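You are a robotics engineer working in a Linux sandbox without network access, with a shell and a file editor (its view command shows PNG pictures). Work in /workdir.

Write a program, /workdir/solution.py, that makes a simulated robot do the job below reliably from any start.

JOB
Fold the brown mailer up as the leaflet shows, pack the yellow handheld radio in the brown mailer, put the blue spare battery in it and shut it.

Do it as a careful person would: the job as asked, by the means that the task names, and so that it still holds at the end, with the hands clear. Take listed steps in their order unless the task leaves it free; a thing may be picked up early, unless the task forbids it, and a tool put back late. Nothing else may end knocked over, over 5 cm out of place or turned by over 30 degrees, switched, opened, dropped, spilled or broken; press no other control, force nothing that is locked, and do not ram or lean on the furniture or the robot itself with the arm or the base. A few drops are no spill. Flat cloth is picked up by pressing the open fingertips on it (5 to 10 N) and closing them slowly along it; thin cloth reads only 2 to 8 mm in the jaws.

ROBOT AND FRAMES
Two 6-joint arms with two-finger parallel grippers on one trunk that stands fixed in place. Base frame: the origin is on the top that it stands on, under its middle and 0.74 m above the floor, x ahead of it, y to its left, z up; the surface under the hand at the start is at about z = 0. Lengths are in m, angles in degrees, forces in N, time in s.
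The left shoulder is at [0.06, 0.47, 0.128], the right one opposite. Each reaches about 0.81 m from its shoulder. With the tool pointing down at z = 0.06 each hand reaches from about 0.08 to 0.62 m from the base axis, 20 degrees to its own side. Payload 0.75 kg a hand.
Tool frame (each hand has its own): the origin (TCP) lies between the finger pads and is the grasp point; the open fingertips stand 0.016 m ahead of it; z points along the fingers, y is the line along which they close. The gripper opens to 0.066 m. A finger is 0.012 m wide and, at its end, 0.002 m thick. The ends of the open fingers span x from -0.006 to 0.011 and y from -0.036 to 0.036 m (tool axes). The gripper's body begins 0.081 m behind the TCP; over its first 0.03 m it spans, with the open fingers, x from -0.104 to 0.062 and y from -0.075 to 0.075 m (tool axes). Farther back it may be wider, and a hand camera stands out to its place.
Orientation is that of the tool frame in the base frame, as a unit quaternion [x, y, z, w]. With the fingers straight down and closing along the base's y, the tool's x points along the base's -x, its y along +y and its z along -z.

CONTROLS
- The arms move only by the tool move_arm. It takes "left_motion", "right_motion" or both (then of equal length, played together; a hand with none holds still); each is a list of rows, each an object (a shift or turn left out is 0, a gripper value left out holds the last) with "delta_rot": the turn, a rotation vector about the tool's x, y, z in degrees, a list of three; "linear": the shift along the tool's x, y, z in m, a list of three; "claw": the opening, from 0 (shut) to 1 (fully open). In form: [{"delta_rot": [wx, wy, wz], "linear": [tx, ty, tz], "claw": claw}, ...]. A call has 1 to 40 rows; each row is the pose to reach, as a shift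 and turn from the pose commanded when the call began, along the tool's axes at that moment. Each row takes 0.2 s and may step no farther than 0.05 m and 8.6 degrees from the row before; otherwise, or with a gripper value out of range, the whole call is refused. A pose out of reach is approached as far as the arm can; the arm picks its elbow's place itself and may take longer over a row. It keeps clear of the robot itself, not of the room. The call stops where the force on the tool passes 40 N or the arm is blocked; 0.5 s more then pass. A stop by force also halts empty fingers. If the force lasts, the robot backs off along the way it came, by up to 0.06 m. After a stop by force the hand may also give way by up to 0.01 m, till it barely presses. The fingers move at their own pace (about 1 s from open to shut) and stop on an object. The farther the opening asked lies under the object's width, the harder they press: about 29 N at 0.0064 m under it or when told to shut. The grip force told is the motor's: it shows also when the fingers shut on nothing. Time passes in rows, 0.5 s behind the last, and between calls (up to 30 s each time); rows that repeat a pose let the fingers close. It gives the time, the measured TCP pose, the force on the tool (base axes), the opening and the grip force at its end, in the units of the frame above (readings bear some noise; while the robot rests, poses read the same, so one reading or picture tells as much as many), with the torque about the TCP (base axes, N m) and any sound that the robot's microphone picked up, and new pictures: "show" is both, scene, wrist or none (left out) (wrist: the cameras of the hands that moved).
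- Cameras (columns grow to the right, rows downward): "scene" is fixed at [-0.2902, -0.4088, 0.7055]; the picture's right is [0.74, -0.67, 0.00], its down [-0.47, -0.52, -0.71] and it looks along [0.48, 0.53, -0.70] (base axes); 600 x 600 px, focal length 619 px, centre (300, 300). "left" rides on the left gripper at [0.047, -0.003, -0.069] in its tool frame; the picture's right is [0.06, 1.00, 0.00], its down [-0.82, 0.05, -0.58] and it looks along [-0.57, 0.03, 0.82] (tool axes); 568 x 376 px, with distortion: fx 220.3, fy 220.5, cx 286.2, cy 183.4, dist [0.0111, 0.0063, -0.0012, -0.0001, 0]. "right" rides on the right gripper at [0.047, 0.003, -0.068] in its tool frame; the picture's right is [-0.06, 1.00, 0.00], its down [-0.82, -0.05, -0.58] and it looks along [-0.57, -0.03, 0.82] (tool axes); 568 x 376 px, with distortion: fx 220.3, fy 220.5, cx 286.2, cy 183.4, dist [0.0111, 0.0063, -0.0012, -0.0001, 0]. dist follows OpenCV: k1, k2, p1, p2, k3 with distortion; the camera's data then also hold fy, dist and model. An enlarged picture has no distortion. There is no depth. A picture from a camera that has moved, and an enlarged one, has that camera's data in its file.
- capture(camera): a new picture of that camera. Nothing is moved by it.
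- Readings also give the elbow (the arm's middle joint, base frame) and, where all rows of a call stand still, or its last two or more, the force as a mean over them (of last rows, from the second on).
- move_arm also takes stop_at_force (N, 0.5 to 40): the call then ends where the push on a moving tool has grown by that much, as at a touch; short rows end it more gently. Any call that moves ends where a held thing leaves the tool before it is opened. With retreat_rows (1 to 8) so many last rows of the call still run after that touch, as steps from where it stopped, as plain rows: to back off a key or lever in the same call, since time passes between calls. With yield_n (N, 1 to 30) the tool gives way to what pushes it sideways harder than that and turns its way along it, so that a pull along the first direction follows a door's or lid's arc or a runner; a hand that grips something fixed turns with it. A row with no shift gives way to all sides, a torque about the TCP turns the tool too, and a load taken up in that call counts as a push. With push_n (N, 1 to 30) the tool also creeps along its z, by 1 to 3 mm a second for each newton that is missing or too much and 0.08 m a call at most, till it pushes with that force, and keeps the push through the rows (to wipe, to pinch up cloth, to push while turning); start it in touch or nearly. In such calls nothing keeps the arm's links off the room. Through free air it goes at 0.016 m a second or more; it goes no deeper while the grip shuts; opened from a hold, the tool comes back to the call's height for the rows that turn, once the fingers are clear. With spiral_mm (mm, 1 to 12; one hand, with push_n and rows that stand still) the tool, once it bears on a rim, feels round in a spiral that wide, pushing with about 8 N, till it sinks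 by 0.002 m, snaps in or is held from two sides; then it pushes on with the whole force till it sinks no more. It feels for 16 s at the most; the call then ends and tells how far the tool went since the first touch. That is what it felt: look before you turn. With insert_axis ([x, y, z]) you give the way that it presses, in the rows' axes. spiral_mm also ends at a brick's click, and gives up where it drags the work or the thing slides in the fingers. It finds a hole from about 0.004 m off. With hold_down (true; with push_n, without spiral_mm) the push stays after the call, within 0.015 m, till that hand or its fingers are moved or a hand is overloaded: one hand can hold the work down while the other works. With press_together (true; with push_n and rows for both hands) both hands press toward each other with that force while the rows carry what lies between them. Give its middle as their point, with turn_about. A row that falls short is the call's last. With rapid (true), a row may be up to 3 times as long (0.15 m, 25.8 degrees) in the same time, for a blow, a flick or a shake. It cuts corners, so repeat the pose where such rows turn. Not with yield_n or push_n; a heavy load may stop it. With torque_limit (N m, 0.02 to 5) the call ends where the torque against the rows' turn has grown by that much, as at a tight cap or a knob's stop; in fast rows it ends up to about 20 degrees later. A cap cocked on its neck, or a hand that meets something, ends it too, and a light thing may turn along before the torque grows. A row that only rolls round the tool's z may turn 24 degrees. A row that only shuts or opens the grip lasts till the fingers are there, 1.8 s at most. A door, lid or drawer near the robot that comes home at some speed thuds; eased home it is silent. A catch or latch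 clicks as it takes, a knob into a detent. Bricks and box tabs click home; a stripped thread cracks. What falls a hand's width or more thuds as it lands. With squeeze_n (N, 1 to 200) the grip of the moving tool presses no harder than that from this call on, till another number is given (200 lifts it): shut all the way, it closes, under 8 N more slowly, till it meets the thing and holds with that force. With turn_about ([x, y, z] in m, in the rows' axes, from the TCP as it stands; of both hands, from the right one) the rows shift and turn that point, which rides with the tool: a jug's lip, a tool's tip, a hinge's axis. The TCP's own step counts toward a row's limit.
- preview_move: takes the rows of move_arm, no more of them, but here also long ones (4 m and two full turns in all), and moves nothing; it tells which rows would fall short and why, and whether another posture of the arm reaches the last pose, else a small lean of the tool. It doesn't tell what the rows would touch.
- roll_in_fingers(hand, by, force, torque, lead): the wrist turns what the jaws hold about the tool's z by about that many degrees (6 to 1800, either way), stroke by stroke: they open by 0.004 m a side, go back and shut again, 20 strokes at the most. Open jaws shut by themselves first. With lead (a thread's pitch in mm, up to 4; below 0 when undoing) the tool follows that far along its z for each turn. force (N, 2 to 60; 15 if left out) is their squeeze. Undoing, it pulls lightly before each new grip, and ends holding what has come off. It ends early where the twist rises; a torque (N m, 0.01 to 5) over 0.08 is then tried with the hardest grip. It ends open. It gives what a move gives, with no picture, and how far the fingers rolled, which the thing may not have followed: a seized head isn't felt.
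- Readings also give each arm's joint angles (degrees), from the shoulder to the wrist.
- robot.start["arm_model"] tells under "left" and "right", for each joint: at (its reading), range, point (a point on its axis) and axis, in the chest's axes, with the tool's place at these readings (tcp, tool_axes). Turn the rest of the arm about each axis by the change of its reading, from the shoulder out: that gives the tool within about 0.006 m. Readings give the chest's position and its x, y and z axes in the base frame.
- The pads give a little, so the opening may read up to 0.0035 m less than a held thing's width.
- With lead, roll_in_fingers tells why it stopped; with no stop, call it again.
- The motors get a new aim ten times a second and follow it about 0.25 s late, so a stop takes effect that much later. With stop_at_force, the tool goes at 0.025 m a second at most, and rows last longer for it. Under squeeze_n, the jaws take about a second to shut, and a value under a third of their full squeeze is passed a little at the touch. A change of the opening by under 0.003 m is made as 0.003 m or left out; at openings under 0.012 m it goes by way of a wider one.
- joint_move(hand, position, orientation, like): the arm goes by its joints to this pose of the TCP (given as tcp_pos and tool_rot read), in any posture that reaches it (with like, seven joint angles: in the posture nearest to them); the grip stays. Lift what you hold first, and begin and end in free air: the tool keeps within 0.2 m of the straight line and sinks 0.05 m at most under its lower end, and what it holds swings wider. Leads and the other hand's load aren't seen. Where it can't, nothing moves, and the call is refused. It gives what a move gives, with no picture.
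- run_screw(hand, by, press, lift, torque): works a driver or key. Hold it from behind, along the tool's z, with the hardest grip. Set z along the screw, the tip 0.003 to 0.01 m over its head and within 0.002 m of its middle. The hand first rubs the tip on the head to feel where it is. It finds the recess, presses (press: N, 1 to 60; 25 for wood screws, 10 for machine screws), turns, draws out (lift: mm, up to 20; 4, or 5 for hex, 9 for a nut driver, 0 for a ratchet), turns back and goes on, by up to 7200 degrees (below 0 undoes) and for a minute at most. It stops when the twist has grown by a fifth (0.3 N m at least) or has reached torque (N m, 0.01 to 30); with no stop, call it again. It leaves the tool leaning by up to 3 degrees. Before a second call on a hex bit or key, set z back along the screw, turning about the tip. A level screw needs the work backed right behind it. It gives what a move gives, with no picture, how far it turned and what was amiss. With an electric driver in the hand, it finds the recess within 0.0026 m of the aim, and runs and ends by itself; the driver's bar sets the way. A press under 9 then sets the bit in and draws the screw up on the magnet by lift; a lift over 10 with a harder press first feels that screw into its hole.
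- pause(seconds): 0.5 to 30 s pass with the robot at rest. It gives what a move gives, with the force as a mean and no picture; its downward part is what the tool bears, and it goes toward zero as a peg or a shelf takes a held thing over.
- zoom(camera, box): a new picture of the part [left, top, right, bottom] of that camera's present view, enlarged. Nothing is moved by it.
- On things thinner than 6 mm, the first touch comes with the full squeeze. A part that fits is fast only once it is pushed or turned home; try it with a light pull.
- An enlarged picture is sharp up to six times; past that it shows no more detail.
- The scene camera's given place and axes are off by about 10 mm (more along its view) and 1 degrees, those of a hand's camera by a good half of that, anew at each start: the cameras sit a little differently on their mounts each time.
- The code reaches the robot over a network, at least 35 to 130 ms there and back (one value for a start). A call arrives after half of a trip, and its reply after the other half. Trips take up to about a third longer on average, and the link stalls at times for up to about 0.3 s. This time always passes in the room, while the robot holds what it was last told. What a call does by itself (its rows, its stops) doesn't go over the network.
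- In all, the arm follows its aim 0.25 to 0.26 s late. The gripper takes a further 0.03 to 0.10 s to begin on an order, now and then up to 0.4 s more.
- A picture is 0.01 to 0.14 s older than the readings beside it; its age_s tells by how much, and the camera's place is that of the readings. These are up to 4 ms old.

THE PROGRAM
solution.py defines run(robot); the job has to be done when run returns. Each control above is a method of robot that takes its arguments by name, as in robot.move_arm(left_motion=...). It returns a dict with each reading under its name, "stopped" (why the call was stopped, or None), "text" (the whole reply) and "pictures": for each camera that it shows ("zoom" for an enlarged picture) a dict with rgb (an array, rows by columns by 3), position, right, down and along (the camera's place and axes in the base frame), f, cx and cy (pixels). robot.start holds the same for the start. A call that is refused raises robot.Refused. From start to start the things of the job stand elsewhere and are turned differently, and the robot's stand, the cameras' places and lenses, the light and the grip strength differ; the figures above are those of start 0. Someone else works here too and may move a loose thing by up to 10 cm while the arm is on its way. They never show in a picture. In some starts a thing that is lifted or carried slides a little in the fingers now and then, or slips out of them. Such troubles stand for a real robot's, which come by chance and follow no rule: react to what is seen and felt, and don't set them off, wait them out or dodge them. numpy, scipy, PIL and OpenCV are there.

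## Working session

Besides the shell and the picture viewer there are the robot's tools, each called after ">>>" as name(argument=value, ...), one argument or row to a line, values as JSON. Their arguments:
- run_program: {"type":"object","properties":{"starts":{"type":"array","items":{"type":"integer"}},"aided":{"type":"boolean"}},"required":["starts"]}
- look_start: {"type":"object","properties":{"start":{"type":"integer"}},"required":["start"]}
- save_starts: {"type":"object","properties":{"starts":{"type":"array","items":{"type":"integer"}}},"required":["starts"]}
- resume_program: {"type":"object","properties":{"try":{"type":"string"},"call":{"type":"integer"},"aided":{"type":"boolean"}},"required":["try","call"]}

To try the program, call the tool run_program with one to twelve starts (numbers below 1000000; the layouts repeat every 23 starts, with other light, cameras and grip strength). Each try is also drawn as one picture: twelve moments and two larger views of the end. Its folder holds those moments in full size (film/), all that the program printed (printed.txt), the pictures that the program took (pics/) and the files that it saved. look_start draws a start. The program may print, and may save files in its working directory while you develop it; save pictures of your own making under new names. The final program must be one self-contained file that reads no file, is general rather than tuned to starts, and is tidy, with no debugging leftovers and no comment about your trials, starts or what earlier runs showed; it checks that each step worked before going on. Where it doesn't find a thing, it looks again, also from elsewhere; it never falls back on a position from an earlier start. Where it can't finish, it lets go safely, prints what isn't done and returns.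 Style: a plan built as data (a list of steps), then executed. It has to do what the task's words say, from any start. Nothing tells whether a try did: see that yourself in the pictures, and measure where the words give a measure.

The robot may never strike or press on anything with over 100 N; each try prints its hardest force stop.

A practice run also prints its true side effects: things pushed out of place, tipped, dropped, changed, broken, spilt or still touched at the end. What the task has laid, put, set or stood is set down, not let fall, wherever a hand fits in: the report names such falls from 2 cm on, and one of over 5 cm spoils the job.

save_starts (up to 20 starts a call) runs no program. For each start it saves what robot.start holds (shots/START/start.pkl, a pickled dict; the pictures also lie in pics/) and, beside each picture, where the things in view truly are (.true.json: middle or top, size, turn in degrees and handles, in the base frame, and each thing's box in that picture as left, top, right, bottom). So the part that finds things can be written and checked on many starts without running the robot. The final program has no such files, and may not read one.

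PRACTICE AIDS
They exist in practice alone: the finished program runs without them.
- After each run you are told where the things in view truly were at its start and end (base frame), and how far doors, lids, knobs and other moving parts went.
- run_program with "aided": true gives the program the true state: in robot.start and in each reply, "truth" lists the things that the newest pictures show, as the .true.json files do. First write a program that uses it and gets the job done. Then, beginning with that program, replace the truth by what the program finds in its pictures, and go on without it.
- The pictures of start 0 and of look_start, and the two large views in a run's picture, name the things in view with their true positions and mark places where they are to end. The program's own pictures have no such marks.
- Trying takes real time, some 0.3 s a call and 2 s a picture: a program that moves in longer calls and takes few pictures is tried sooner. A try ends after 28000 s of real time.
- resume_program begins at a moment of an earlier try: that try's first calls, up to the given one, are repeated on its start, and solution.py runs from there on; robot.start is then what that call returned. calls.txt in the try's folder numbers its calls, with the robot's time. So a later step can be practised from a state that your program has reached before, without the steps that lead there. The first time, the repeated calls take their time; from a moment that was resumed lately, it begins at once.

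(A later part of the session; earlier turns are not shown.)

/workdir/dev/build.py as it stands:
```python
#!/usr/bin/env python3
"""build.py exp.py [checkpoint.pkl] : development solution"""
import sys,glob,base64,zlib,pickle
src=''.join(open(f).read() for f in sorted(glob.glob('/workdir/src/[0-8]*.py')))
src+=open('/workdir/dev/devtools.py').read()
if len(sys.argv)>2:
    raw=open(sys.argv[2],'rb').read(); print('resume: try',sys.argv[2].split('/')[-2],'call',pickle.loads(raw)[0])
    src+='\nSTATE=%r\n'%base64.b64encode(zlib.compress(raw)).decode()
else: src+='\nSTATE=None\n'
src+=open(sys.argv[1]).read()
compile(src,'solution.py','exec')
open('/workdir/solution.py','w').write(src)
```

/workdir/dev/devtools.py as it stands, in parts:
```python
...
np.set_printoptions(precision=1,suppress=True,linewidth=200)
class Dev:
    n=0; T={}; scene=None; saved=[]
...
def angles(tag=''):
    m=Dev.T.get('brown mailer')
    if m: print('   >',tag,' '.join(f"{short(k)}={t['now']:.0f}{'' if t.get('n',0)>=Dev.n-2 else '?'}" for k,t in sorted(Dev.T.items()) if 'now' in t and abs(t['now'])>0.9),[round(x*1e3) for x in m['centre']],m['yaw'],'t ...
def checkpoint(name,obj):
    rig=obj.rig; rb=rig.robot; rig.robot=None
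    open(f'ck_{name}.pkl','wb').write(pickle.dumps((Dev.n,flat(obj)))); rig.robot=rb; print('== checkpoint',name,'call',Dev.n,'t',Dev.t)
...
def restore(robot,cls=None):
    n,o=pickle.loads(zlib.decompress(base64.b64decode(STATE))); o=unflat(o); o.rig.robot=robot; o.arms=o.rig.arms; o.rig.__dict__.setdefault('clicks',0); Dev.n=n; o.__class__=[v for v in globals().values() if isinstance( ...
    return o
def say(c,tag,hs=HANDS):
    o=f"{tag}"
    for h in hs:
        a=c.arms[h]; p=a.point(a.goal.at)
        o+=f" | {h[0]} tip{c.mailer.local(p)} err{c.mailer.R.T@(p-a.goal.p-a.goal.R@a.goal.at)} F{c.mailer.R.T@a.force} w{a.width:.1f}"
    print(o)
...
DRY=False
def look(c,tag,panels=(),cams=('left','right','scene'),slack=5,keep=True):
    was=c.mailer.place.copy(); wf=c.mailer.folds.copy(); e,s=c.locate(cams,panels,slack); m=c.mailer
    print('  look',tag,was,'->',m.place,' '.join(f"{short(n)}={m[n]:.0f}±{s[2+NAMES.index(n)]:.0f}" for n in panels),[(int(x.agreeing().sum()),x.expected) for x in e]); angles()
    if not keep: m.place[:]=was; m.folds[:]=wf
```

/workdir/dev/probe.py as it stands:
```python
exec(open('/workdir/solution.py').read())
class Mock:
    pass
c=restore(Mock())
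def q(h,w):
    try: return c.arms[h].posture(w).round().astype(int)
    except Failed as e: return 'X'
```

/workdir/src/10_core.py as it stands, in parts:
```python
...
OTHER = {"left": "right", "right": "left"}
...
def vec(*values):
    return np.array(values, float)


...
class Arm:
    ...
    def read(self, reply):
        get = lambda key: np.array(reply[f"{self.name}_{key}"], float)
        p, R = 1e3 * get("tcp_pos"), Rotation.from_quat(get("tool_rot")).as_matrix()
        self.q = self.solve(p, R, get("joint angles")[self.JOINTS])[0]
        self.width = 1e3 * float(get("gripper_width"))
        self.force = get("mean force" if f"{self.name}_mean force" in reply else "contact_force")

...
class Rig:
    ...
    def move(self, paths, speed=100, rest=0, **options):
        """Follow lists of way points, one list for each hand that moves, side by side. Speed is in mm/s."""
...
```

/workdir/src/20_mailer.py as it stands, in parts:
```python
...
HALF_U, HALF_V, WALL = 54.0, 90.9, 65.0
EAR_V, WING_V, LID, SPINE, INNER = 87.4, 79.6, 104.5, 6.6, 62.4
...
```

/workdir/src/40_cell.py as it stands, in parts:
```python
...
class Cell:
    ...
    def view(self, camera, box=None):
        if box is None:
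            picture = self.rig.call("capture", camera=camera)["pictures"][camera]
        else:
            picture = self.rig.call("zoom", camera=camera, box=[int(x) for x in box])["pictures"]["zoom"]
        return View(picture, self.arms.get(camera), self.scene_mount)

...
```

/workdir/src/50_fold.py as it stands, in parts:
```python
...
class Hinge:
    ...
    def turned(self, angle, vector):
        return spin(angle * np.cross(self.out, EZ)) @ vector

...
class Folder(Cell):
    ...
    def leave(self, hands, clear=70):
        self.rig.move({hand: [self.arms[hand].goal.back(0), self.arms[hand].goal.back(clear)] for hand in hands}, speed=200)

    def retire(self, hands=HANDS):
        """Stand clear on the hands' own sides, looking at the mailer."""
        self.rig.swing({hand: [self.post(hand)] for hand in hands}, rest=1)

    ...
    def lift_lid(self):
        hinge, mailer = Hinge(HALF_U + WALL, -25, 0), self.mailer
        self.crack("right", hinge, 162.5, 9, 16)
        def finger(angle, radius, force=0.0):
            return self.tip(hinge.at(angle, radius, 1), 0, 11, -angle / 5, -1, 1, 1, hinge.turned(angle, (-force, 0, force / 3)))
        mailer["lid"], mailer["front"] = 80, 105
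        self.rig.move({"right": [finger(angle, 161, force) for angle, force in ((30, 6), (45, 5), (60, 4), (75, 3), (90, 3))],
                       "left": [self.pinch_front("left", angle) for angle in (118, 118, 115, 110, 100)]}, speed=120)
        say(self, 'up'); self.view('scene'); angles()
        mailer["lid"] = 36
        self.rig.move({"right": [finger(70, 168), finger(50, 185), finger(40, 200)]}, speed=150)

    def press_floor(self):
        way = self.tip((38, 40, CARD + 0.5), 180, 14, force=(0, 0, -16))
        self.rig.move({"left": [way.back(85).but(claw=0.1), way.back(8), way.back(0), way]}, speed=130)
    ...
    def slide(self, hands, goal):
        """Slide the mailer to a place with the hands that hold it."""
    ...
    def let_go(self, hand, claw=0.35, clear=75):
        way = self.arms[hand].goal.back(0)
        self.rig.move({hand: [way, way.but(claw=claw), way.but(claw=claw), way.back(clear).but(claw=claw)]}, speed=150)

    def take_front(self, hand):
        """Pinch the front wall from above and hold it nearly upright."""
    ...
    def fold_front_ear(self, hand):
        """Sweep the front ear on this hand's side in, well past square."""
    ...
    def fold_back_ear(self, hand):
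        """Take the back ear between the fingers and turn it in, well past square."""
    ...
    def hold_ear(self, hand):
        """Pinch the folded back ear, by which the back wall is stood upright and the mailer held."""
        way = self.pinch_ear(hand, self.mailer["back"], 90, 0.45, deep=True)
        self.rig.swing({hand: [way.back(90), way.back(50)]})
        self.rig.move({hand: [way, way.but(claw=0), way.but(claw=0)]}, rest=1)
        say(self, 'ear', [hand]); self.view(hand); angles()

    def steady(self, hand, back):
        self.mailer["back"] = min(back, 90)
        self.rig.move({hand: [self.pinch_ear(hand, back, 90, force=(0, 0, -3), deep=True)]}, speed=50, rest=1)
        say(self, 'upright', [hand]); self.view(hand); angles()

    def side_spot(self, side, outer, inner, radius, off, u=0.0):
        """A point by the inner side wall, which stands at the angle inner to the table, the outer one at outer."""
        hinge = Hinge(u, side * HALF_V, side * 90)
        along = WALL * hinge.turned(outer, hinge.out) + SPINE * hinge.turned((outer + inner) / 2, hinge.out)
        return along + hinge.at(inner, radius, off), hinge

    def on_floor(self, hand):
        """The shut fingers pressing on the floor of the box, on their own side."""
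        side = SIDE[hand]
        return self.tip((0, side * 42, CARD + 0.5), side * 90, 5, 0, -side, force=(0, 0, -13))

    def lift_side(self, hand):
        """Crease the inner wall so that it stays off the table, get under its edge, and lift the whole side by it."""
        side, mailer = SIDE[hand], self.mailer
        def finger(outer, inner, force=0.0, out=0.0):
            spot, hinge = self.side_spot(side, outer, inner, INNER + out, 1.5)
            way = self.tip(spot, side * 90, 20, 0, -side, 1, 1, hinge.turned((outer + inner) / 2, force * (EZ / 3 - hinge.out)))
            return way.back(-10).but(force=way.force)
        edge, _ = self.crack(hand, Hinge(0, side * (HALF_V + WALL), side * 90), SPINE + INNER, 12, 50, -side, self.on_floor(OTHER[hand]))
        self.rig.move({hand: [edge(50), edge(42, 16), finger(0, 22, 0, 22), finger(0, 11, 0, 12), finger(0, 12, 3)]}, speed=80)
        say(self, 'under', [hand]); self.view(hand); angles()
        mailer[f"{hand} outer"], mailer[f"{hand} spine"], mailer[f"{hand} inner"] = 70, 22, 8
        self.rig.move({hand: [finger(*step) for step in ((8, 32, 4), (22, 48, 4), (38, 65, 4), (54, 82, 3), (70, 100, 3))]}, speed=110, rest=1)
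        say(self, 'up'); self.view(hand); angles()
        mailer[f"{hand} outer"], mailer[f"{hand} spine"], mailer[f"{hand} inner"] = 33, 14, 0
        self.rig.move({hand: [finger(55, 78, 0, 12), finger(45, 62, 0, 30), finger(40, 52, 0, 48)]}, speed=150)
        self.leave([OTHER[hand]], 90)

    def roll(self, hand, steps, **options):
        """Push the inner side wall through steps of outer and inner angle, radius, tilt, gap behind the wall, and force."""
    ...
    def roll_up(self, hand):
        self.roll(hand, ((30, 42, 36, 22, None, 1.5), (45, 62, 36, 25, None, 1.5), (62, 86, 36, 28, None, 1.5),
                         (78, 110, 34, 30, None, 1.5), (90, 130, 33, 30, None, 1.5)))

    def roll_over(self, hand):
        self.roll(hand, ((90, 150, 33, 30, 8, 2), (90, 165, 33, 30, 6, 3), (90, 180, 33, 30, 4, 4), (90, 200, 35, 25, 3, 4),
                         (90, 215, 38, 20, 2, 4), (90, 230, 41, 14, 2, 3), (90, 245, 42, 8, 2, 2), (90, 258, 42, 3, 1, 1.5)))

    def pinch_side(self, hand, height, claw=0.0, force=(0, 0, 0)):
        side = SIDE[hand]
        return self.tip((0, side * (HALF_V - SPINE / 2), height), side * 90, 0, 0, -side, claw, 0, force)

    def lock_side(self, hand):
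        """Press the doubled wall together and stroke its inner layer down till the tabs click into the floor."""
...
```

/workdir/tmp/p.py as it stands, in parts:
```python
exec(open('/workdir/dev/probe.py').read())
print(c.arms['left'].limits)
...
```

```bash
cd /workdir && python3 - <<'E'
p='dev/devtools.py'; s=open(p).read()
s=s.replace("class Dev:","""import builtins
_LOG=[None]
def print(*a,**k):
    if DRY or 'NOLOG' in globals(): return builtins.print(*a,**k)
    if _LOG[0] is None: _LOG[0]=open('log.txt','a',buffering=1)
    builtins.print(*a,**k,file=_LOG[0])
class Dev:""",1)
open(p,'w').write(s)
p='dev/probe.py'; s=open(p).read()
open(p,'w').write("NOLOG=1\n"+s)
p='src/50_fold.py'; s=open(p).read()
s=s.replace('''    def lift_side(self, hand):''','''    def lift_side(self, hand, holder=None):''').replace("12, 50, -side, self.on_floor(OTHER[hand]))","12, 50, -side, holder)")
s=s.replace('''speed=150)
        self.leave([OTHER[hand]], 90)
''','''speed=150)
        if holder:
            self.leave([OTHER[hand]], 90)
''')
open(p,'w').write(s)
E
cat > dev/e21.py <<'E'
def run(robot):
    c=restore(robot)
    c.fold_front_ear('right'); c.slide(['left'],vec(220,128,-15)); c.fold_back_ear('right'); c.let_go('right',.3)
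    c.let_go('left'); c.retire(); look(c,'ears',['front','back','lid']); c.take_front('right'); checkpoint('ear2',c)
    c.fold_front_ear('left'); c.fold_back_ear('left'); c.let_go('left',.3); c.slide(['right'],vec(220,138,-10)); c.let_go('right'); c.retire(); look(c,'free',['front','back','lid']); checkpoint('free',c)
    c.lift_side('right',c.on_floor('left')); look(c,'lift',['back','lid','right outer','right spine','right inner']); c.hold_ear('left'); c.steady('left',80); checkpoint('lift',c)
    c.roll_up('right'); c.steady('left',91); c.roll_over('right'); checkpoint('roll',c); c.lock_side('right'); checkpoint('lock',c)
    c.let_go('left',.3); c.retire(['left']); c.rig.move({'right':[c.pinch_side('right',30,0,(0,0,-8))]},rest=2)
    c.slide(['right'],vec(225,15,12)); c.retire(['left']); look(c,'slid',['front','back','lid'],('left','scene')); checkpoint('slid',c)
    c.lift_side('left'); look(c,'lift',['back','lid','left outer','left spine','left inner'],('left','scene')); checkpoint('lift2',c)
    c.roll_up('left'); c.roll_over('left'); checkpoint('roll2',c); c.lock_side('left'); checkpoint('lock2',c)
E
python3 dev/build.py dev/e21.py runs/038_start14/ck_back.pkl; python3 dev/dry.py -v | tail -52
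```

```text
resume: try 038_start14 call 90
  76s let_go 8 {r.finger/Rfe: 2} r[81 26 77 -2 57  9]
  78s retire run 7 {} l[ 42 -28 126   6  73 -53] r[ 67  16  76   8  75 -17]
  80s approach crack 9 {} r[ 71  16 108   6  44 -94] l[  59    6  124    1   46 -137]
  81s crack lift_side 3 {} r[ 71  17 108   6  43 -94] l[  59    7  125    1   43 -137]
  83s crack lift_side 5 {} r[ 71  18 107   6  43 -94] l[  59    7  125    1   43 -137]
  85s crack lift_side 6 {} r[ 71  17  97   5  54 -93]
  87s lift_side run 8 {} r[ 70  14 114   9  32 -97]
  90s lift_side run 11 {} r[ 72  27  69   6  63 -92]
  91s lift_side run 5 {} r[ 71   5 100   7  54 -94]
  93s leave lift_side 4 {} l[  58   -3  118    0   61 -136]
  96s hold_ear run 14 {} l[ 48   3 112   0  69  34]
  98s hold_ear run 8 {l.finger/Lbe: -1} l[ 49   7 118   1  59  34]
  100s steady run 3 {l.finger/Lbe: -1} l[ 53   3 124  -6  51  41]
  102s roll roll_up 9 {l.finger/Lbe: -1} r[ 69   4 121  10  33 -99]
  105s roll roll_up 14 {l.finger/Lbe: -1} r[ 72  22  87   9  41 -94]
  107s steady run 3 {l.finger/Lbe: -1} l[ 59  -1 131 -18  41  56]
  110s roll roll_over 12 {l.finger/Lbe: -1, r.finger/Router: 2} r[ 73  41  62   4  73 -91]
  111s lock_side run 2 {l.finger/Lbe: -1, r.finger/Rinner: 0} r[ 73  42  58   4  79 -90]
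  112s lock_side run 5 {l.finger/Lbe: -1, r.finger/Router: -1, r.finger/Rinner: -1, r.finger/Rspine: 0} r[ 73  42  58   4  79 -90]
  114s lock_side run 7 {l.finger/Lbe: -1, r.finger/Router: 2, r.finger/Rinner: 0, r.finger/Rspine: 0, r.finger/Rfe: 0, r.finger/Rbe: -1} r[ 73  43  60   4  77 -90]
  115s lock_side run 3 {l.finger/Lbe: -1, r.finger/Router: -1, r.finger/Rfe: 1, r.finger/Rinner: -1, r.finger/Rbe: 2, r.finger/Rspine: 0} r[ 73  42  58   4  79 -90]
  117s lock_side run 5 {l.finger/Lbe: -1, r.finger/Router: -1, r.finger/Rinner: -1, r.finger/Rspine: 0} r[ 73  42  58   4  79 -90]
  119s lock_side run 8 {l.finger/Lbe: -1, r.finger/Router: 2, r.finger/Rinner: 0, r.finger/Rspine: 0, r.finger/Rfe: 0, r.finger/Rbe: -1} r[ 73  43  60   4  77 -90]
  120s lock_side run 3 {l.finger/Lbe: -1, r.finger/Router: -1, r.finger/Rfe: 1, r.finger/Rinner: -1, r.finger/Rbe: 2, r.finger/Rspine: 0} r[ 73  42  58   4  79 -90]
  122s lock_side run 5 {l.finger/Lbe: -1, r.finger/Router: -1, r.finger/Rinner: -1, r.finger/Rspine: 0} r[ 73  42  58   4  79 -90]
  124s lock_side run 7 {l.finger/Lbe: -1, r.finger/Router: 2, r.finger/Rinner: 0, r.finger/Rspine: 0, r.finger/Rfe: 0, r.finger/Rbe: -1} r[ 73  43  60   4  77 -90]
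  125s lock_side run 2 {l.finger/Lbe: -1, r.finger/Router: -1, r.finger/Rfe: 1, r.finger/Rinner: -1, r.finger/Rbe: 2, r.finger/Rspine: 0} r[ 73  43  59   4  78 -90]
  127s let_go 7 {l.finger/Lbe: -1, r.finger/Rinner: 0} l[ 62 -11 126 -16  56  55]
  129s retire run 9 {r.finger/Rinner: 0} l[ 42 -28 126   6  73 -53]
  131s run 4 {r.finger/Router: -1, r.finger/Rfe: 1, r.finger/Rinner: -1, r.finger/Rbe: 0, r.finger/Rspine: -1} r[ 73  43  59   4  78 -90]
  133s slide run 10 {r.finger/Rfe: 0, r.finger/Rbe: -1, r.finger/Router: -1, r.finger/Rspine: -1, r.finger/Rinner: -1} r[  64   23   94    4   63 -122]
  135s retire run 4 {r.finger/Rfe: 1, r.finger/Router: 2, r.finger/Rbe: 0, r.finger/Rinner: 0, r.finger/Rspine: 0} l[ 59  -9 109   3  69 -36]
  137s approach crack 8 {r.finger/Rfe: 1, r.finger/Router: 2, r.finger/Rbe: 0, r.finger/Rinner: 0, r.finger/Rspine: 0} l[  63   -7  140    1   36 -111]
  139s crack lift_side 6 {r.finger/Rfe: 1, r.finger/Router: 2, r.finger/Rbe: 0, r.finger/Rinner: 0, r.finger/Rspine: 0} l[  64   -3  139    1   33 -111] r[  64   23   94    4   63 -122]
  141s crack lift_side 6 {r.finger/Rfe: 1, r.finger/Router: 2, r.finger/Rbe: 0, r.finger/Rinner: 0, r.finger/Rspine: 0} l[  65   -7  129    0   46 -108]
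  143s lift_side run 8 {r.finger/Rfe: 1, r.finger/Router: 2, r.finger/Rbe: 0, r.finger/Rinner: 0, r.finger/Rspine: 0} l[  62   -8  144    9   24 -120]
  146s lift_side run 11 {r.finger/Rfe: 1, r.finger/Router: 2, r.finger/Rbe: 0, r.finger/Rinner: 0, r.finger/Rspine: 0} l[  68    0  109    1   51 -105]
  147s lift_side run 5 {r.finger/Rfe: 1, r.finger/Router: 2, r.finger/Rbe: 0, r.finger/Rinner: 0, r.finger/Rspine: 0} l[  63  -21  129    3   52 -111]
  150s roll roll_up 9 {r.finger/Rfe: 1, r.finger/Router: 2, r.finger/Rbe: 0, r.finger/Rinner: 0, r.finger/Rspine: 0} l[  58  -21  148   10   32 -123]
  153s roll roll_up 14 {r.finger/Rfe: 1, r.finger/Router: 2, r.finger/Rbe: 0, r.finger/Rinner: 0, r.finger/Rspine: 0} l[  67   -3  122    8   31 -112]
  156s roll roll_over 12 {r.finger/Rfe: 1, r.finger/Router: 2, r.finger/Rbe: 0, r.finger/Rinner: 0, r.finger/Rspine: 0, l.finger/Louter: 2} l[  69   15  107   -3   54 -102]
  157s lock_side run 2 {l.finger/Linner: 0, r.finger/Rfe: 1, r.finger/Router: 2, r.finger/Rbe: 0, r.finger/Rinner: 0, r.finger/Rspine: 0} l[  69   15  105   -4   59 -101]
  159s lock_side run 5 {l.finger/Linner: -1, l.finger/Louter: -1, l.finger/Lspine: 0, r.finger/Rfe: 1, r.finger/Router: 2, r.finger/Rbe: 0, r.finger/Rinner: 0, r.finger/Rspine: 0} l[  69   15  105   -4   59 -101]
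  161s lock_side run 7 {l.finger/Louter: 2, l.finger/Linner: 0, l.finger/Lspine: 0, r.finger/Rfe: 1, r.finger/Router: 2, r.finger/Rbe: 0, r.finger/Rinner: 0, r.finger/Rspine: 0, l.finger/Lfe: 0, l.finger/Lbe: -1} l[  69   17  106   -4   56 -101]
  162s lock_side run 3 {l.finger/Lfe: 1, l.finger/Linner: -1, l.finger/Lbe: 2, l.finger/Louter: -1, l.finger/Lspine: 0, r.finger/Rfe: 1, r.finger/Router: 2, r.finger/Rbe: 0, r.finger/Rinner: 0, r.finger/Rspine: 0} l[  69   15  105   -4   59 -101]
  163s lock_side run 5 {l.finger/Linner: -1, l.finger/Louter: -1, l.finger/Lspine: 0, r.finger/Rfe: 1, r.finger/Router: 2, r.finger/Rbe: 0, r.finger/Rinner: 0, r.finger/Rspine: 0} l[  69   15  105   -4   59 -101]
  166s lock_side run 8 {l.finger/Louter: 2, l.finger/Linner: 0, l.finger/Lspine: 0, r.finger/Rfe: 1, r.finger/Router: 2, r.finger/Rbe: 0, r.finger/Rinner: 0, r.finger/Rspine: 0, l.finger/Lfe: 0, l.finger/Lbe: -1} l[  69   17  106   -4   56 -101]
  167s lock_side run 3 {l.finger/Lfe: 1, l.finger/Linner: -1, l.finger/Lbe: 2, l.finger/Louter: -1, l.finger/Lspine: 0, r.finger/Rfe: 1, r.finger/Router: 2, r.finger/Rbe: 0, r.finger/Rinner: 0, r.finger/Rspine: 0} l[  69   15  105   -4   59 -101]
  168s lock_side run 5 {l.finger/Linner: -1, l.finger/Louter: -1, l.finger/Lspine: 0, r.finger/Rfe: 1, r.finger/Router: 2, r.finger/Rbe: 0, r.finger/Rinner: 0, r.finger/Rspine: 0} l[  69   15  105   -4   59 -101]
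  170s lock_side run 7 {l.finger/Louter: 2, l.finger/Linner: 0, l.finger/Lspine: 0, r.finger/Rfe: 1, r.finger/Router: 2, r.finger/Rbe: 0, r.finger/Rinner: 0, r.finger/Rspine: 0, l.finger/Lfe: 0, l.finger/Lbe: -1} l[  69   17  106   -4   56 -101]
  171s lock_side run 2 {l.finger/Lfe: 1, l.finger/Linner: -1, l.finger/Lbe: 2, l.finger/Louter: -1, l.finger/Lspine: 0, r.finger/Rfe: 1, r.finger/Router: 2, r.finger/Rbe: 0, r.finger/Rinner: 0, r.finger/Rspine: 0} l[  69   16  105   -4   58 -101]
time 171
```

>>> resume_program(
  try="038_start14",
  call=90,
  aided=true,
)

```text
start 14: the program ran to its end; ended at 366 s after 132 calls; force stops 0; side effects: parcel right side is still touched; parcel right inner is still touched; parcel left inner is still touched; picture: runs/039_start14/film.png
truly, at the start (base frame, m): brown mailer middle [0.156, 0.147, 0.002], turned -92.0 degrees; yellow handheld radio middle [0.136, -0.223, 0.021], turned -86.0 degrees; brown mailer inside top [0.16, 0.147, 0.003], turned -92.0 degrees; blue spare battery middle [0.035, -0.221, 0.019], turned -93.0 degrees; brown mailer lid middle [0.327, 0.141, 0.002], turned to -0.0 degrees (shut 90.0, open 0.0); brown mailer back wall middle [0.242, 0.144, 0.002], turned to -0.0 degrees (shut 90.0, open 0.0); brown mailer left lid wing middle [0.331, 0.244, 0.002], turned to 0.0 degrees (shut 90.0, open 0.0); brown mailer left back ear middle [0.245, 0.255, 0.002], turned to 0.0 degrees (shut 90.0, open 0.0); brown mailer tuck flap middle [0.408, 0.138, 0.002], turned to -0.0 degrees (shut 90.0, open 0.0); brown mailer right lid wing middle [0.323, 0.037, 0.002], turned to 0.0 degrees (shut 90.0, open 0.0); brown mailer right back ear middle [0.237, 0.033, 0.002], turned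 to 0.0 degrees (shut 90.0, open 0.0); brown mailer left outer wall middle [0.161, 0.271, 0.002], turned to -0.0 degrees (shut 90.0, open 0.0); brown mailer left wall top middle [0.162, 0.307, 0.002], turned to 0.0 degrees (shut 90.0, open 0.0); brown mailer right inner wall middle [0.148, -0.047, 0.002], turned to 0.0 degrees (shut 90.0, open 0.0); mailer leaflet middle [0.565, -0.026, 0.133], turned -82.0 degrees; brown mailer right outer wall middle [0.151, 0.024, 0.002], turned to -0.0 degrees (shut 90.0, open 0.0)
truly, at the end (base frame, m): brown mailer middle [0.224, 0.02, 0.004], turned -77.0 degrees; yellow handheld radio middle [0.136, -0.223, 0.021], turned -86.0 degrees; brown mailer inside top [0.228, 0.021, 0.005], turned -77.0 degrees; blue spare battery middle [0.035, -0.221, 0.019], turned -93.0 degrees; brown mailer right inner wall middle [0.243, -0.062, 0.041], turned to 118.6 degrees (shut 90.0, open 0.0); brown mailer right outer wall middle [0.245, -0.068, 0.037], turned to 90.3 degrees (shut 90.0, open 0.0); brown mailer left inner wall middle [0.206, 0.101, 0.038], turned to 108.9 degrees (shut 90.0, open 0.0); brown mailer left outer wall middle [0.204, 0.109, 0.035], turned to 89.7 degrees (shut 90.0, open 0.0); brown mailer left back ear middle [0.239, 0.114, 0.037], turned to 89.5 degrees (shut 90.0, open 0.0); brown mailer left wall top middle [0.205, 0.106, 0.069], turned to 67.4 degrees (shut 90.0, open 0.0); brown mailer right front ear middle [0.21, -0.073, 0.039], turned to 89.9 degrees (shut 90.0, open 0.0); brown mailer right wall top middle [0.244, -0.064, 0.071], turned to 61.0 degrees (shut 90.0, open 0.0); brown mailer left front ear middle [0.171, 0.098, 0.037], turned to 89.5 degrees (shut 90.0, open 0.0); brown mailer back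 wall middle [0.282, 0.034, 0.036], turned to 81.8 degrees (shut 90.0, open 0.0); brown mailer front wall middle [0.167, 0.007, 0.035], turned to 81.8 degrees (shut 90.0, open 0.0); brown mailer left lid wing middle [0.307, 0.146, 0.093], turned to 0.1 degrees (shut 90.0, open 0.0)
truly, parts that move: brown mailer lid turns from 90 (shut) to 0 (open) degrees: -0 at the start, -96.2 to 87.1 on the way, -50.9 at the end; brown mailer back wall turns from 90 (shut) to 0 (open) degrees: -0 at the start, -0.1 to 139.3 on the way, 81.8 at the end; brown mailer left lid wing turns from 90 (shut) to 0 (open) degrees: 0 at the start, 0 to 0.2 on the way, 0.1 at the end; brown mailer left back ear turns from 90 (shut) to 0 (open) degrees: 0 at the start, -6.7 to 147 on the way, 89.5 at the end; brown mailer tuck flap turns from 90 (shut) to 0 (open) degrees: -0 at the start, -0 to 9 on the way, 1.1 at the end; brown mailer right lid wing turns from 90 (shut) to 0 (open) degrees: 0 at the start, 0 to 0.1 on the way, 0.1 at the end; brown mailer right back ear turns from 90 (shut) to 0 (open) degrees: 0 at the start, -6.7 to 149.7 on the way, 89.9 at the end; brown mailer left outer wall turns from 90 (shut) to 0 (open) degrees: -0 at the start, -0 to 90.8 on the way, 89.7 at the end
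```

```bash
cd /workdir && cut -c1-200 runs/039_start14/log.txt
```

```text
right front ear | l tip[-55.3  49.1  29.8] err[-1.1  0.7 -2.3] F[-2.7  6.4 12.1] w2.0 | r tip[-34.7 -54.5  25.7] err[-1.8  1.4  3.5] F[ 0.7 -8.3  1.4] w0.0
   >  back=72 front=86 Lfe=-1 Rfe=169 [218, 142, 2] -89.0 tilt 0
ear | r tip[  64.9 -120.9   34.7] err[0.2 0.5 1. ] F[-1.  -3.8  0.7] w5.9
   >  back=71 front=88 Lfe=-1 lid=-49 Rfe=98 [222, 131, 2] -104.0 tilt 0
ear90 | r tip[ 25.2 -88.7  40.8] err[ 1.5 -1.3  1.9] F[ -1.5 -10.   -0.6] w6.2
   >  back=76 front=88 Lfe=-1? lid=-49 Rbe=87 Rfe=98 [222, 131, 2] -104.0 tilt 0
ear158 | l tip[-56.   48.8  29.7] err[-1.8  0.4 -2.4] F[-2.2  1.1  8.6] w2.0 | r tip[ 38.1 -57.6  37.2] err[-6.2 -1.7  0.7] F[-1.9 -7.3 -0.3] w3.5
   >  back=78 front=88 Lfe=-1? lid=-49 Rbe=150 Rfe=98 [221, 129, 2] -106.0 tilt 1
  look ears [220. 128. -15.] -> [219.8 127.7 -15. ] front=79±0 back=72±0 lid=-48±0 [(268, 391), (298, 420), (290, 448)]
   >  back=73? front=81? Lfe=-1 lid=-49 Rbe=87 Rfe=98 tuck=1? [223, 130, 2] -105.0 tilt 0
front | r tip[-56.1 -49.2  35.4] err[0.  0.8 3.3] F[-1.   5.6 11. ] w2.0
== checkpoint ear2 call 113 t 205.3
left front ear | l tip[-31.1  58.7  20. ] err[ 1.6  2.8 -2. ] F[5.9 2.  0.8] w0.0 | r tip[-57.1 -49.6  35.2] err[-0.9  0.4  3.1] F[-1.3  3.5 10.4] w2.0
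   >  back=72 front=84 Lfe=151 lid=-50? Rbe=87 Rfe=98 tuck=1? [224, 130, 2] -104.0 tilt 0
ear | l tip[ 64.  121.9  32.9] err[-0.4  0.5 -1. ] F[ 1.1 -0.1  0.9] w6.2
   >  back=72 front=85 Lfe=87 lid=-50? Rbe=87 Rfe=98 tuck=1? [223, 130, 2] -104.0 tilt 0
ear90 | l tip[25.3 90.1 38.7] err[ 1.6  2.7 -0.2] F[-3.   4.2 -0.7] w6.6
   >  back=77 front=86 Lbe=83 Lfe=87 lid=-50? Rbe=87 Rfe=98 tuck=1? [223, 130, 2] -104.0 tilt 0
ear158 | l tip[39.9 57.9 34.8] err[-4.4  2.1 -1.7] F[-5.5  5.6  0.5] w3.9 | r tip[-55.7 -50.   35.1] err[ 0.4 -0.   3. ] F[ 0.2  1.1 11.4] w2.0
   >  back=77 front=85 Lbe=147 Lfe=87 lid=-50 Rbe=87 Rfe=98 tuck=1? [224, 131, 2] -103.0 tilt 0
  look free [220. 138. -10.] -> [221.9 136.2 -10.6] front=79±0 back=69±0 lid=-50±0 [(267, 402), (237, 374), (276, 447)]
   >  back=69? front=82? Lbe=86 Lfe=87 lid=-50? Rbe=87 Rfe=98 tuck=1? [225, 139, 2] -101.0 tilt 0
== checkpoint free call 134 t 246.3
touch | l tip[-1.5 44.6  4.3] err[-1.5  2.6  0.8] F[-2.3  4.9 17.8] w0.0 | r tip[  -0.5 -234.9    0.3] err[-0.5 -3.  -0.4] F[-0.2 -8.3  7.6] w65.9
edge | l tip[-1.5 44.5  4.4] err[-1.5  2.5  0. ] F[-1.7  6.2 16.9] w0.0 | r tip[  -0.7 -225.6    0.5] err[-0.7  0.3 -0.2] F[  0.6 -16.4   1.5] w65.9
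lifted | l tip[-1.5 44.4  4.3] err[-1.5  2.7 -0. ] F[-1.4  6.7 17.1] w0.0 | r tip[  -0.7 -203.2   51.5] err[-0.7 -1.3 -2.4] F[ -0.3 -11.3   4.3] w65.9
   >  back=69 front=82 Lbe=86 Lfe=87 lid=-50? Rbe=87 Rfe=98 Rinner=39 Rtop=13 tuck=1? [225, 139, 2] -101.0 tilt 0
under | r tip[   0.1 -218.6    5.7] err[0.1 1.8 1.4] F[-0.3 -7.   1.3] w65.9
   >  back=69 front=82 Lbe=86 Lfe=87 lid=-50? Rbe=87 Rfe=98 Rinner=16 tuck=1? [225, 139, 2] -101.0 tilt 0
up | l tip[-1.5 44.2  4.3] err[-1.5  2.5  0. ] F[-0.9  6.3 17. ] w0.0 | r tip[  -0.4 -102.3  116.2] err[-0.4 -1.4 -5.3] F[-0.8 -7.5 -1.1] w65.9
   >  back=69 front=82 Lbe=86 Lfe=87 lid=-50? Rbe=87 Rfe=98 Rinner=30 Router=69 Rtop=9 tuck=1? [225, 139, 2] -101.0 tilt 0
  look lift [221.9 136.5 -10.6] -> [221.9 136.9 -10.7] back=69±0 lid=-50±1 Router=29±1 Rspine=16±6 Rinner=-2±6 [(113, 178), (125, 207), (196, 449)]
   >  back=69 front=82 Lbe=86 Lfe=87 lid=-50 Rbe=87 Rfe=98? Rinner=16 Router=30 tuck=1? [225, 139, 2] -101.0 tilt 0
ear | l tip[34.3 87.1 35.2] err[-0.5 -0.3  0.4] F[ 1.3 -0.4  3. ] w2.0
   >  back=69 front=82 Lbe=89 Lfe=87 lid=-50 Rbe=87 Rfe=98? Rinner=16 Router=30 tuck=1? [226, 140, 2] -100.0 tilt 0
upright | l tip[28.4 87.1 30.7] err[-0.2 -0.3  0.4] F[ 2.8 -2.5  2.7] w2.0
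   >  back=81 front=82 Lbe=89 Lfe=87 lid=-50 Rbe=87? Rfe=98? Rinner=16 Router=30 tuck=1? [226, 140, 2] -100.0 tilt 0
== checkpoint lift call 154 t 273.5
roll 130 | r tip[ -0.8 -70.7  97.7] err[-0.8 -1.4 -1.9] F[-0.4 -8.5 -0.8] w0.0
   >  back=81 front=82 Lbe=90 Lfe=87 lid=-50 Rbe=97 Rfe=98 Rinner=27 Router=91 Rtop=8 tuck=1? [224, 142, 2] -102.0 tilt 0
upright | l tip[24.3 89.3 24.8] err[ 0.7  1.9 -0.1] F[ 3.8 -1.5  2.4] w2.0
   >  back=92 front=82? Lbe=91 Lfe=87 lid=-50? Rbe=97? Rfe=98 Rinner=26 Router=90 Rtop=8 tuck=1? [225, 144, 2] -102.0 tilt 0
   !! 160 ['stopped in row 12 (right hand): the held thing left the tool; the commanded pose is now the measured one']
roll 258 | r tip[  0.5 -69.2  31.8] err[0.5 3.9 5.2] F[-0.3 -0.7  2.8] w17.9
   >  back=91 front=82 Lbe=91 Lfe=87 lid=-50? Rbe=97? Rfe=90 Rinner=126 Router=90 Rtop=39 tuck=1? [223, 143, 2] -102.0 tilt 0
== checkpoint roll call 162 t 286.0
   !! 163 ['stopped in row 2 (right hand): the held thing left the tool; the commanded pose is now the measured one']
shut | l tip[22.2 85.8 25.4] err[-1.3 -1.6  0.4] F[0.9 0.  0.9] w2.3 | r tip[  0.9 -85.9  41.5] err[0.9 1.7 3.5] F[ 0.2 -0.2  0.1] w10.5
   >  back=91 front=82 Lbe=90 Lfe=87 Louter=3 lid=-50? Rbe=97? Rfe=90 Rinner=122 Router=90 Rtop=54 tuck=1? [222, 139, 7] -102.0 tilt 3
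stroked | l tip[21.8 85.2 25.3] err[-1.8 -2.2  0.3] F[ 1.  -1.8  0.2] w2.0 | r tip[  0.9 -88.1  21.5] err[ 0.9 -0.5 -0.5] F[ 0.5  1.8 18.4] w9.0
   >  back=91 front=82 Lbe=90 Lfe=87 lid=-50? Rbe=97? Rfe=90 Rinner=120 Router=90 Rtop=60 tuck=1? [222, 139, 2] -101.0 tilt 0
shut | l tip[22.4 85.9 25.5] err[-1.2 -1.5  0.5] F[0.8 0.  0.3] w2.0 | r tip[  0.4 -87.3  31.9] err[ 0.4  0.3 -6.1] F[ 0.9  7.8 -0.4] w8.2
   >  back=91 front=82 Lbe=90 Lfe=87 Louter=1 lid=-50? Rbe=97? Rfe=90 Rinner=121 Router=90 Rtop=59 tuck=1? [223, 139, 4] -101.0 tilt 1
stroked | l tip[21.3 84.4 25.4] err[-2.3 -3.   0.4] F[ 0.6 -2.8  0.3] w2.0 | r tip[  0.4 -90.3   9. ] err[  0.4  -2.7 -13. ] F[ 0.4  5.6 16. ] w9.0
   >  back=91 front=82 Lbe=88 Lfe=87 lid=-50? Rbe=90 Rfe=90 Rinner=118 Router=90 Rtop=61 tuck=1? [223, 137, 2] -100.0 tilt 0
shut | l tip[22.7 86.1 25.5] err[-0.8 -1.3  0.5] F[0.7 0.  0.9] w2.0 | r tip[ -1.6 -88.4  32. ] err[-1.6 -0.8 -6. ] F[ 0.1  1.1 -3.8] w9.0
   >  back=91 front=82 Lbe=88 Lfe=87 Louter=3 lid=-50? Rbe=90 Rfe=90 Rinner=121 Router=90 Rtop=59 tuck=1? [225, 137, 6] -100.0 tilt 3
stroked | l tip[21.6 84.9 25.5] err[-2.  -2.5  0.5] F[ 0.3 -1.8  0.1] w2.0 | r tip[ -1.1 -90.3  15.9] err[-1.1 -2.7 -6.1] F[ 0.1  2.8 11.4] w9.0
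   >  back=91 front=82 Lbe=87 Lfe=87 lid=-50? Rbe=90 Rfe=90 Rinner=119 Router=90 Rtop=61 tuck=1? [225, 136, 2] -99.0 tilt 0
== checkpoint lock call 179 t 306.6
  look slid [225.  15.  12.] -> [226.3  15.3  13. ] front=79±0 back=79±0 lid=-51±1 [(145, 339), (221, 442)]
   >  back=82 front=82 Lbe=86 Lfe=87 lid=-51 Rbe=90 Rfe=90 Rinner=120 Router=90 Rtop=60 tuck=1? [230, 17, 4] -77.0 tilt 3
== checkpoint slid call 186 t 317.2
edge | l tip[  1.5 222.1   3.5] err[ 1.5 -3.8  2.8] F[-1.5  8.2 -0.6] w65.9 | r tip[ -4.2 -89.4  23.8] err[-1.4 -1.9 -6.2] F[ 1.4 -1.4  2.5] w8.2
lifted | l tip[  3.4 203.1  53.4] err[ 3.4  1.2 -0.4] F[-0.1  7.9  0.4] w65.9 | r tip[ -2.4 -89.3  23.6] err[ 0.4 -5.6 -6.4] F[ 0.5 -2.   1.3] w8.2
   >  back=82 front=82 Lbe=86 Lfe=87 Linner=16 Louter=4 Ltop=25 lid=-51? Rbe=90 Rfe=90 Rinner=119 Router=90 Rtop=60 tuck=1? [233, 12, 4] -77.0 tilt 3
under | l tip[  2.  219.4   4.8] err[ 2.  -0.9  0.5] F[-1.2  6.   1.1] w65.9
   >  back=82 front=82 Lbe=86 Lfe=87 Linner=4 Ltop=9 lid=-51? Rbe=90 Rfe=90 Rinner=119 Router=90 Rtop=60 tuck=1? [230, 15, 4] -77.0 tilt 2
up | l tip[  4.  102.5 118.9] err[ 4.   1.6 -2.6] F[-0.4  5.  -1.2] w65.9 | r tip[ -5.6 -85.4  23.4] err[-2.7 -1.7 -6.6] F[-0.  -0.9  1.4] w8.2
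   >  back=82 front=82 Lbe=86 Lfe=87 Linner=9 Louter=74 Ltop=17 lid=-51? Rbe=90 Rfe=90 Rinner=119 Router=90 Rtop=60 tuck=1? [230, 16, 4] -77.0 tilt 2
  look lift [227.2  11.5  13. ] -> [227.3  14.7  12.7] back=80±0 lid=-52±1 Louter=38±1 Lspine=8±6 Linner=-5±6 [(77, 253), (255, 447)]
   >  back=82 front=82 Lbe=86? Lfe=87? Linner=4 Louter=33 Ltop=9 lid=-51? Rbe=90 Rfe=90 Rinner=119 Router=90 Rtop=60 tuck=1? [230, 16, 4] -77.0 tilt 2
== checkpoint lift2 call 199 t 333.5
roll 130 | l tip[ 2.2 72.7 98.1] err[ 2.2  3.4 -1.5] F[0.2 6.4 1.2] w0.0
   >  back=82 front=82 Lbe=94 Lfe=94 Linner=12 Louter=91 Ltop=22 lid=-51? Rbe=90 Rfe=90 Rinner=119 Router=90 Rtop=60 tuck=1? [229, 16, 4] -77.0 tilt 2
   !! 203 ['stopped in row 12 (left hand): the held thing left the tool; the commanded pose is now the measured one']
roll 258 | l tip[ 2.8 71.6 30.8] err[ 2.8 -1.6  4.2] F[-0.1 -2.   3.3] w17.9
   >  back=82 front=82 Lbe=89 Lfe=89 Linner=90 Louter=89 Ltop=78 lid=-51? Rbe=90 Rfe=90 Rinner=119 Router=90 Rtop=60 tuck=1? [230, 16, 3] -77.0 tilt 1
== checkpoint roll2 call 205 t 344.5
   !! 206 ['stopped in row 2 (left hand): the held thing left the tool; the commanded pose is now the measured one']
shut | l tip[ 1.  89.1 38.5] err[1.  1.5 0.5] F[-0.3 -1.  -0.7] w8.6 | r tip[ -9.6 -84.3  24. ] err[-6.2  2.5 -6. ] F[-0.4  0.2 -0.1] w8.2
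   >  back=82 front=82 Lbe=90 Lfe=90 Linner=111 Louter=90 Ltop=69 lid=-51? Rbe=90 Rfe=90 Rinner=119 Router=90 Rtop=61 tuck=1? [227, 20, 6] -78.0 tilt 1
stroked | l tip[ 0.9 90.8 20.3] err[ 0.9  3.2 -1.7] F[-0.3 -4.2 16.2] w9.0 | r tip[-11.  -82.6  23.8] err[-7.7  4.2 -6.2] F[-0.8  0.9  0.2] w8.2
   >  back=82 front=82 Lbe=90 Lfe=90 Linner=110 Louter=90 Ltop=70 lid=-51? Rbe=90 Rfe=90 Rinner=119 Router=90 Rtop=60 tuck=1? [225, 20, 3] -78.0 tilt 1
shut | l tip[ 3.1 89.1 37.6] err[ 3.1  1.5 -0.4] F[ 0.3 -2.6 -0.6] w8.6 | r tip[-10.  -84.3  24.3] err[-6.6  2.5 -5.7] F[-0.5 -0.8  0.3] w8.2
   >  back=82 front=82 Lbe=90 Lfe=90 Linner=112 Louter=90 Ltop=68 lid=-51? Rbe=90 Rfe=90 Rinner=119 Router=90 Rtop=61 tuck=1? [226, 19, 5] -77.0 tilt 0
stroked | l tip[ 1.9 91.4 16.8] err[ 1.9  3.8 -5.2] F[ 0.5 -7.1 15.4] w9.0 | r tip[-10.9 -82.3  24.1] err[-7.6  4.5 -5.9] F[-0.3  2.3 -0.1] w8.2
   >  back=82 front=82 Lbe=90 Lfe=90 Linner=109 Louter=90 Ltop=71 lid=-51? Rbe=90 Rfe=90 Rinner=119 Router=90 Rtop=60 tuck=1? [225, 21, 3] -77.0 tilt 1
shut | l tip[ 2.9 90.  37. ] err[ 2.9  2.4 -1. ] F[ 0.2 -0.5 -0.5] w8.6 | r tip[-10.7 -83.3  24.1] err[-7.3  3.5 -5.9] F[-0.4 -0.   0.2] w8.2
   >  back=82 front=82 Lbe=90 Lfe=90 Linner=113 Louter=90 Ltop=67 lid=-51? Rbe=90 Rfe=90 Rinner=119 Router=90 Rtop=61 tuck=1? [225, 20, 5] -77.0 tilt 0
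stroked | l tip[ 2.6 90.4 24.7] err[2.6 2.8 2.7] F[-1.2 -1.4 17.2] w9.0 | r tip[-11.  -82.9  24.1] err[-7.7  3.9 -5.9] F[-0.3  0.9  0.2] w8.2
   >  back=82 front=82 Lbe=90 Lfe=90 Linner=111 Louter=90 Ltop=69 lid=-51? Rbe=90 Rfe=90 Rinner=119 Router=90 Rtop=61 tuck=1? [224, 20, 3] -77.0 tilt 1
== checkpoint lock2 call 222 t 365.4
```

```bash
cd /workdir && python3 - <<'E'
p='src/50_fold.py'; s=open(p).read()
s=s.replace('''        along = WALL * hinge.turned(outer, hinge.out) + SPINE * hinge.turned((outer + inner) / 2, hinge.out)
''','''        spine = min(max((outer + inner) / 2, inner - 25), outer + 85)
        along = WALL * hinge.turned(outer, hinge.out) + SPINE * hinge.turned(spine, hinge.out)
''')
open(p,'w').write(s)
E
cat > dev/e22.py <<'E'
def run(robot):
    c=restore(robot); h='right'; side=-1; rig=c.rig
    c.roll(h,((30, 42, 36, 22, None, 1.5), (45, 62, 36, 25, None, 1.5), (62, 86, 36, 28, None, 1.5),(78, 110, 30, 30, None, 1.5), (92, 130, 22, 30, None, 2)))
    c.steady('left',91); checkpoint('up',c)
    c.roll(h,((94,150,15,30,None,6),),rest=1)
    c.roll(h,((94,170,12,28,None,11),),rest=1)
    c.roll(h,((94,190,11,25,None,15),),rest=8); checkpoint('top',c)
    c.roll(h,((93,200,18,24,3,9),(92,210,24,22,2,7),),rest=1)
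    c.roll(h,((91,222,30,18,2,6),(90,235,35,12,2,5),),rest=1)
    c.roll(h,((90,248,40,7,2,4),(90,258,44,3,1,3)),rest=1)
    rig.move({h:[c.pinch_side(h,20,0,(0,0,-4))]},rest=3,squeeze_n=10); say(c,'shut'); c.view(h); angles()
    rig.move({h:[c.pinch_side(h,10,0,(0,side*3,-15))]},speed=30,rest=2); say(c,'stroked'); c.view(h); angles()
E
python3 dev/build.py dev/e22.py runs/039_start14/ck_lift.pkl; python3 dev/dry.py | tail
```

```text
resume: try 039_start14 call 154
  7s steady run 3 {l.finger/Lbe: -1}
  8s roll run 2 {l.finger/Lbe: -1}
  9s roll run 2 {l.finger/Lbe: -1}
  11s roll run 9 {l.finger/Lbe: -1}
  13s roll run 6 {l.finger/Lbe: -1}
  14s roll run 3 {l.finger/Lbe: -1}
  16s roll run 3 {l.finger/Lbe: -1, r.finger/Router: 2, r.finger/Rinner: 0}
  17s run 5 {l.finger/Lbe: -1, r.finger/Router: -1, r.finger/Rinner: -1, r.finger/Rspine: 0, r.finger/Rfe: 1, r.finger/Rbe: -1}
  19s run 4 {l.finger/Lbe: -1, r.finger/Rfe: 0, r.finger/Router: 2, r.finger/Rbe: -1, r.finger/Rinner: -1, r.finger/Rspine: 1}
time 19
```

>>> resume_program(
  try="039_start14",
  call=154,
  aided=true,
)

```text
start 14: the program crashed; ended at 294 s after 20 calls; force stops 1, the hardest at 54 N; side effects: parcel left back ear is still touched; parcel right inner is still touched; picture: runs/040_start14/film.png
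truly, at the start (base frame, m): brown mailer middle [0.156, 0.147, 0.002], turned -92.0 degrees; yellow handheld radio middle [0.136, -0.223, 0.021], turned -86.0 degrees; brown mailer inside top [0.16, 0.147, 0.003], turned -92.0 degrees; blue spare battery middle [0.035, -0.221, 0.019], turned -93.0 degrees; brown mailer lid middle [0.327, 0.141, 0.002], turned to -0.0 degrees (shut 90.0, open 0.0); brown mailer back wall middle [0.242, 0.144, 0.002], turned to -0.0 degrees (shut 90.0, open 0.0); brown mailer left lid wing middle [0.331, 0.244, 0.002], turned to 0.0 degrees (shut 90.0, open 0.0); brown mailer left back ear middle [0.245, 0.255, 0.002], turned to 0.0 degrees (shut 90.0, open 0.0); brown mailer tuck flap middle [0.408, 0.138, 0.002], turned to -0.0 degrees (shut 90.0, open 0.0); brown mailer right lid wing middle [0.323, 0.037, 0.002], turned to 0.0 degrees (shut 90.0, open 0.0); brown mailer right back ear middle [0.237, 0.033, 0.002], turned to 0.0 degrees (shut 90.0, open 0.0); brown mailer left outer wall middle [0.161, 0.271, 0.002], turned to -0.0 degrees (shut 90.0, open 0.0); brown mailer left wall top middle [0.162, 0.307, 0.002], turned to 0.0 degrees (shut 90.0, open 0.0); brown mailer right inner wall middle [0.148, -0.047, 0.002], turned to 0.0 degrees (shut 90.0, open 0.0); mailer leaflet middle [0.565, -0.026, 0.133], turned -82.0 degrees; brown mailer right outer wall middle [0.151, 0.024, 0.002], turned to -0.0 degrees (shut 90.0, open 0.0)
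truly, at the end (base frame, m): brown mailer middle [0.22, 0.137, 0.002], turned -101.0 degrees; yellow handheld radio middle [0.136, -0.223, 0.021], turned -86.0 degrees; brown mailer inside top [0.224, 0.136, 0.003], turned -101.0 degrees; blue spare battery middle [0.035, -0.221, 0.019], turned -93.0 degrees; brown mailer left back ear middle [0.266, 0.218, 0.032], turned to 88.5 degrees (shut 90.0, open 0.0); brown mailer right wall top middle [0.204, 0.052, 0.066], turned to 96.9 degrees (shut 90.0, open 0.0); brown mailer right inner wall middle [0.208, 0.07, 0.037], turned to 54.5 degrees (shut 90.0, open 0.0); brown mailer right outer wall middle [0.204, 0.048, 0.034], turned to 90.3 degrees (shut 90.0, open 0.0); brown mailer left front ear middle [0.205, 0.23, 0.034], turned to 87.0 degrees (shut 90.0, open 0.0); brown mailer left outer wall middle [0.243, 0.258, 0.002], turned to 0.2 degrees (shut 90.0, open 0.0); brown mailer left wall top middle [0.25, 0.294, 0.002], turned to -0.0 degrees (shut 90.0, open 0.0); brown mailer back wall middle [0.273, 0.127, 0.034], turned to 91.2 degrees (shut 90.0, open 0.0); brown mailer left lid wing middle [0.33, 0.221, 0.101], turned to 0.1 degrees (shut 90.0, open 0.0); brown mailer right lid wing middle [0.292, 0.018, 0.101], turned to 0.1 degrees (shut 90.0, open 0.0); brown mailer front wall middle [0.165, 0.147, 0.034], turned to 86.0 degrees (shut 90.0, open 0.0); brown mailer left inner wall middle [0.257, 0.328, 0.002], turned to -0.0 degrees (shut 90.0, open 0.0)
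truly, parts that move: brown mailer lid turns from 90 (shut) to 0 (open) degrees: -0 at the start, -50.4 to -0 on the way, -50.4 at the end; brown mailer back wall turns from 90 (shut) to 0 (open) degrees: -0 at the start, -0 to 91.7 on the way, 91.2 at the end; brown mailer left lid wing turns from 90 (shut) to 0 (open) degrees: 0 at the start, 0 to 0.2 on the way, 0.1 at the end; brown mailer left back ear turns from 90 (shut) to 0 (open) degrees: 0 at the start, -0.9 to 147 on the way, 88.5 at the end; brown mailer tuck flap turns from 90 (shut) to 0 (open) degrees: -0 at the start, -0 to -0 on the way, -0 at the end; brown mailer right lid wing turns from 90 (shut) to 0 (open) degrees: 0 at the start, 0 to 0.1 on the way, 0.1 at the end; brown mailer right back ear turns from 90 (shut) to 0 (open) degrees: 0 at the start, -0.9 to 149.7 on the way, 89.9 at the end; brown mailer left outer wall turns from 90 (shut) to 0 (open) degrees: -0 at the start, -0 to 0.5 on the way, 0.2 at the end
Traceback (most recent call last):
  File "solution.py", line 1083, in run
    rig.move({h:[c.pinch_side(h,10,0,(0,side*3,-15))]},speed=30,rest=2); say(c,'stroked'); c.view(h); angles()
    ~~~~~~~~^^^^^^^^^^^^^^^^^^^^^^^^^^^^^^^^^^^^^^^^^^^^^^^^^^^^^^^^^^^
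  File "solution.py", line 246, in move
    self.play({hand: rows + rows[-1:] * rest for hand, rows in aims.items()}, **options)
    ~~~~~~~~~^^^^^^^^^^^^^^^^^^^^^^^^^^^^^^^^^^^^^^^^^^^^^^^^^^^^^^^^^^^^^^^^^^^^^^^^^^^
  File "solution.py", line 297, in play
    raise Failed(f"a move was stopped: {stopped}")
<run_path>.Failed: a move was stopped: stopped in row 3 (right hand): the force on the tool passed its limit at 54 N (the readings are from after the stop); the commanded pose is now the measured one
```

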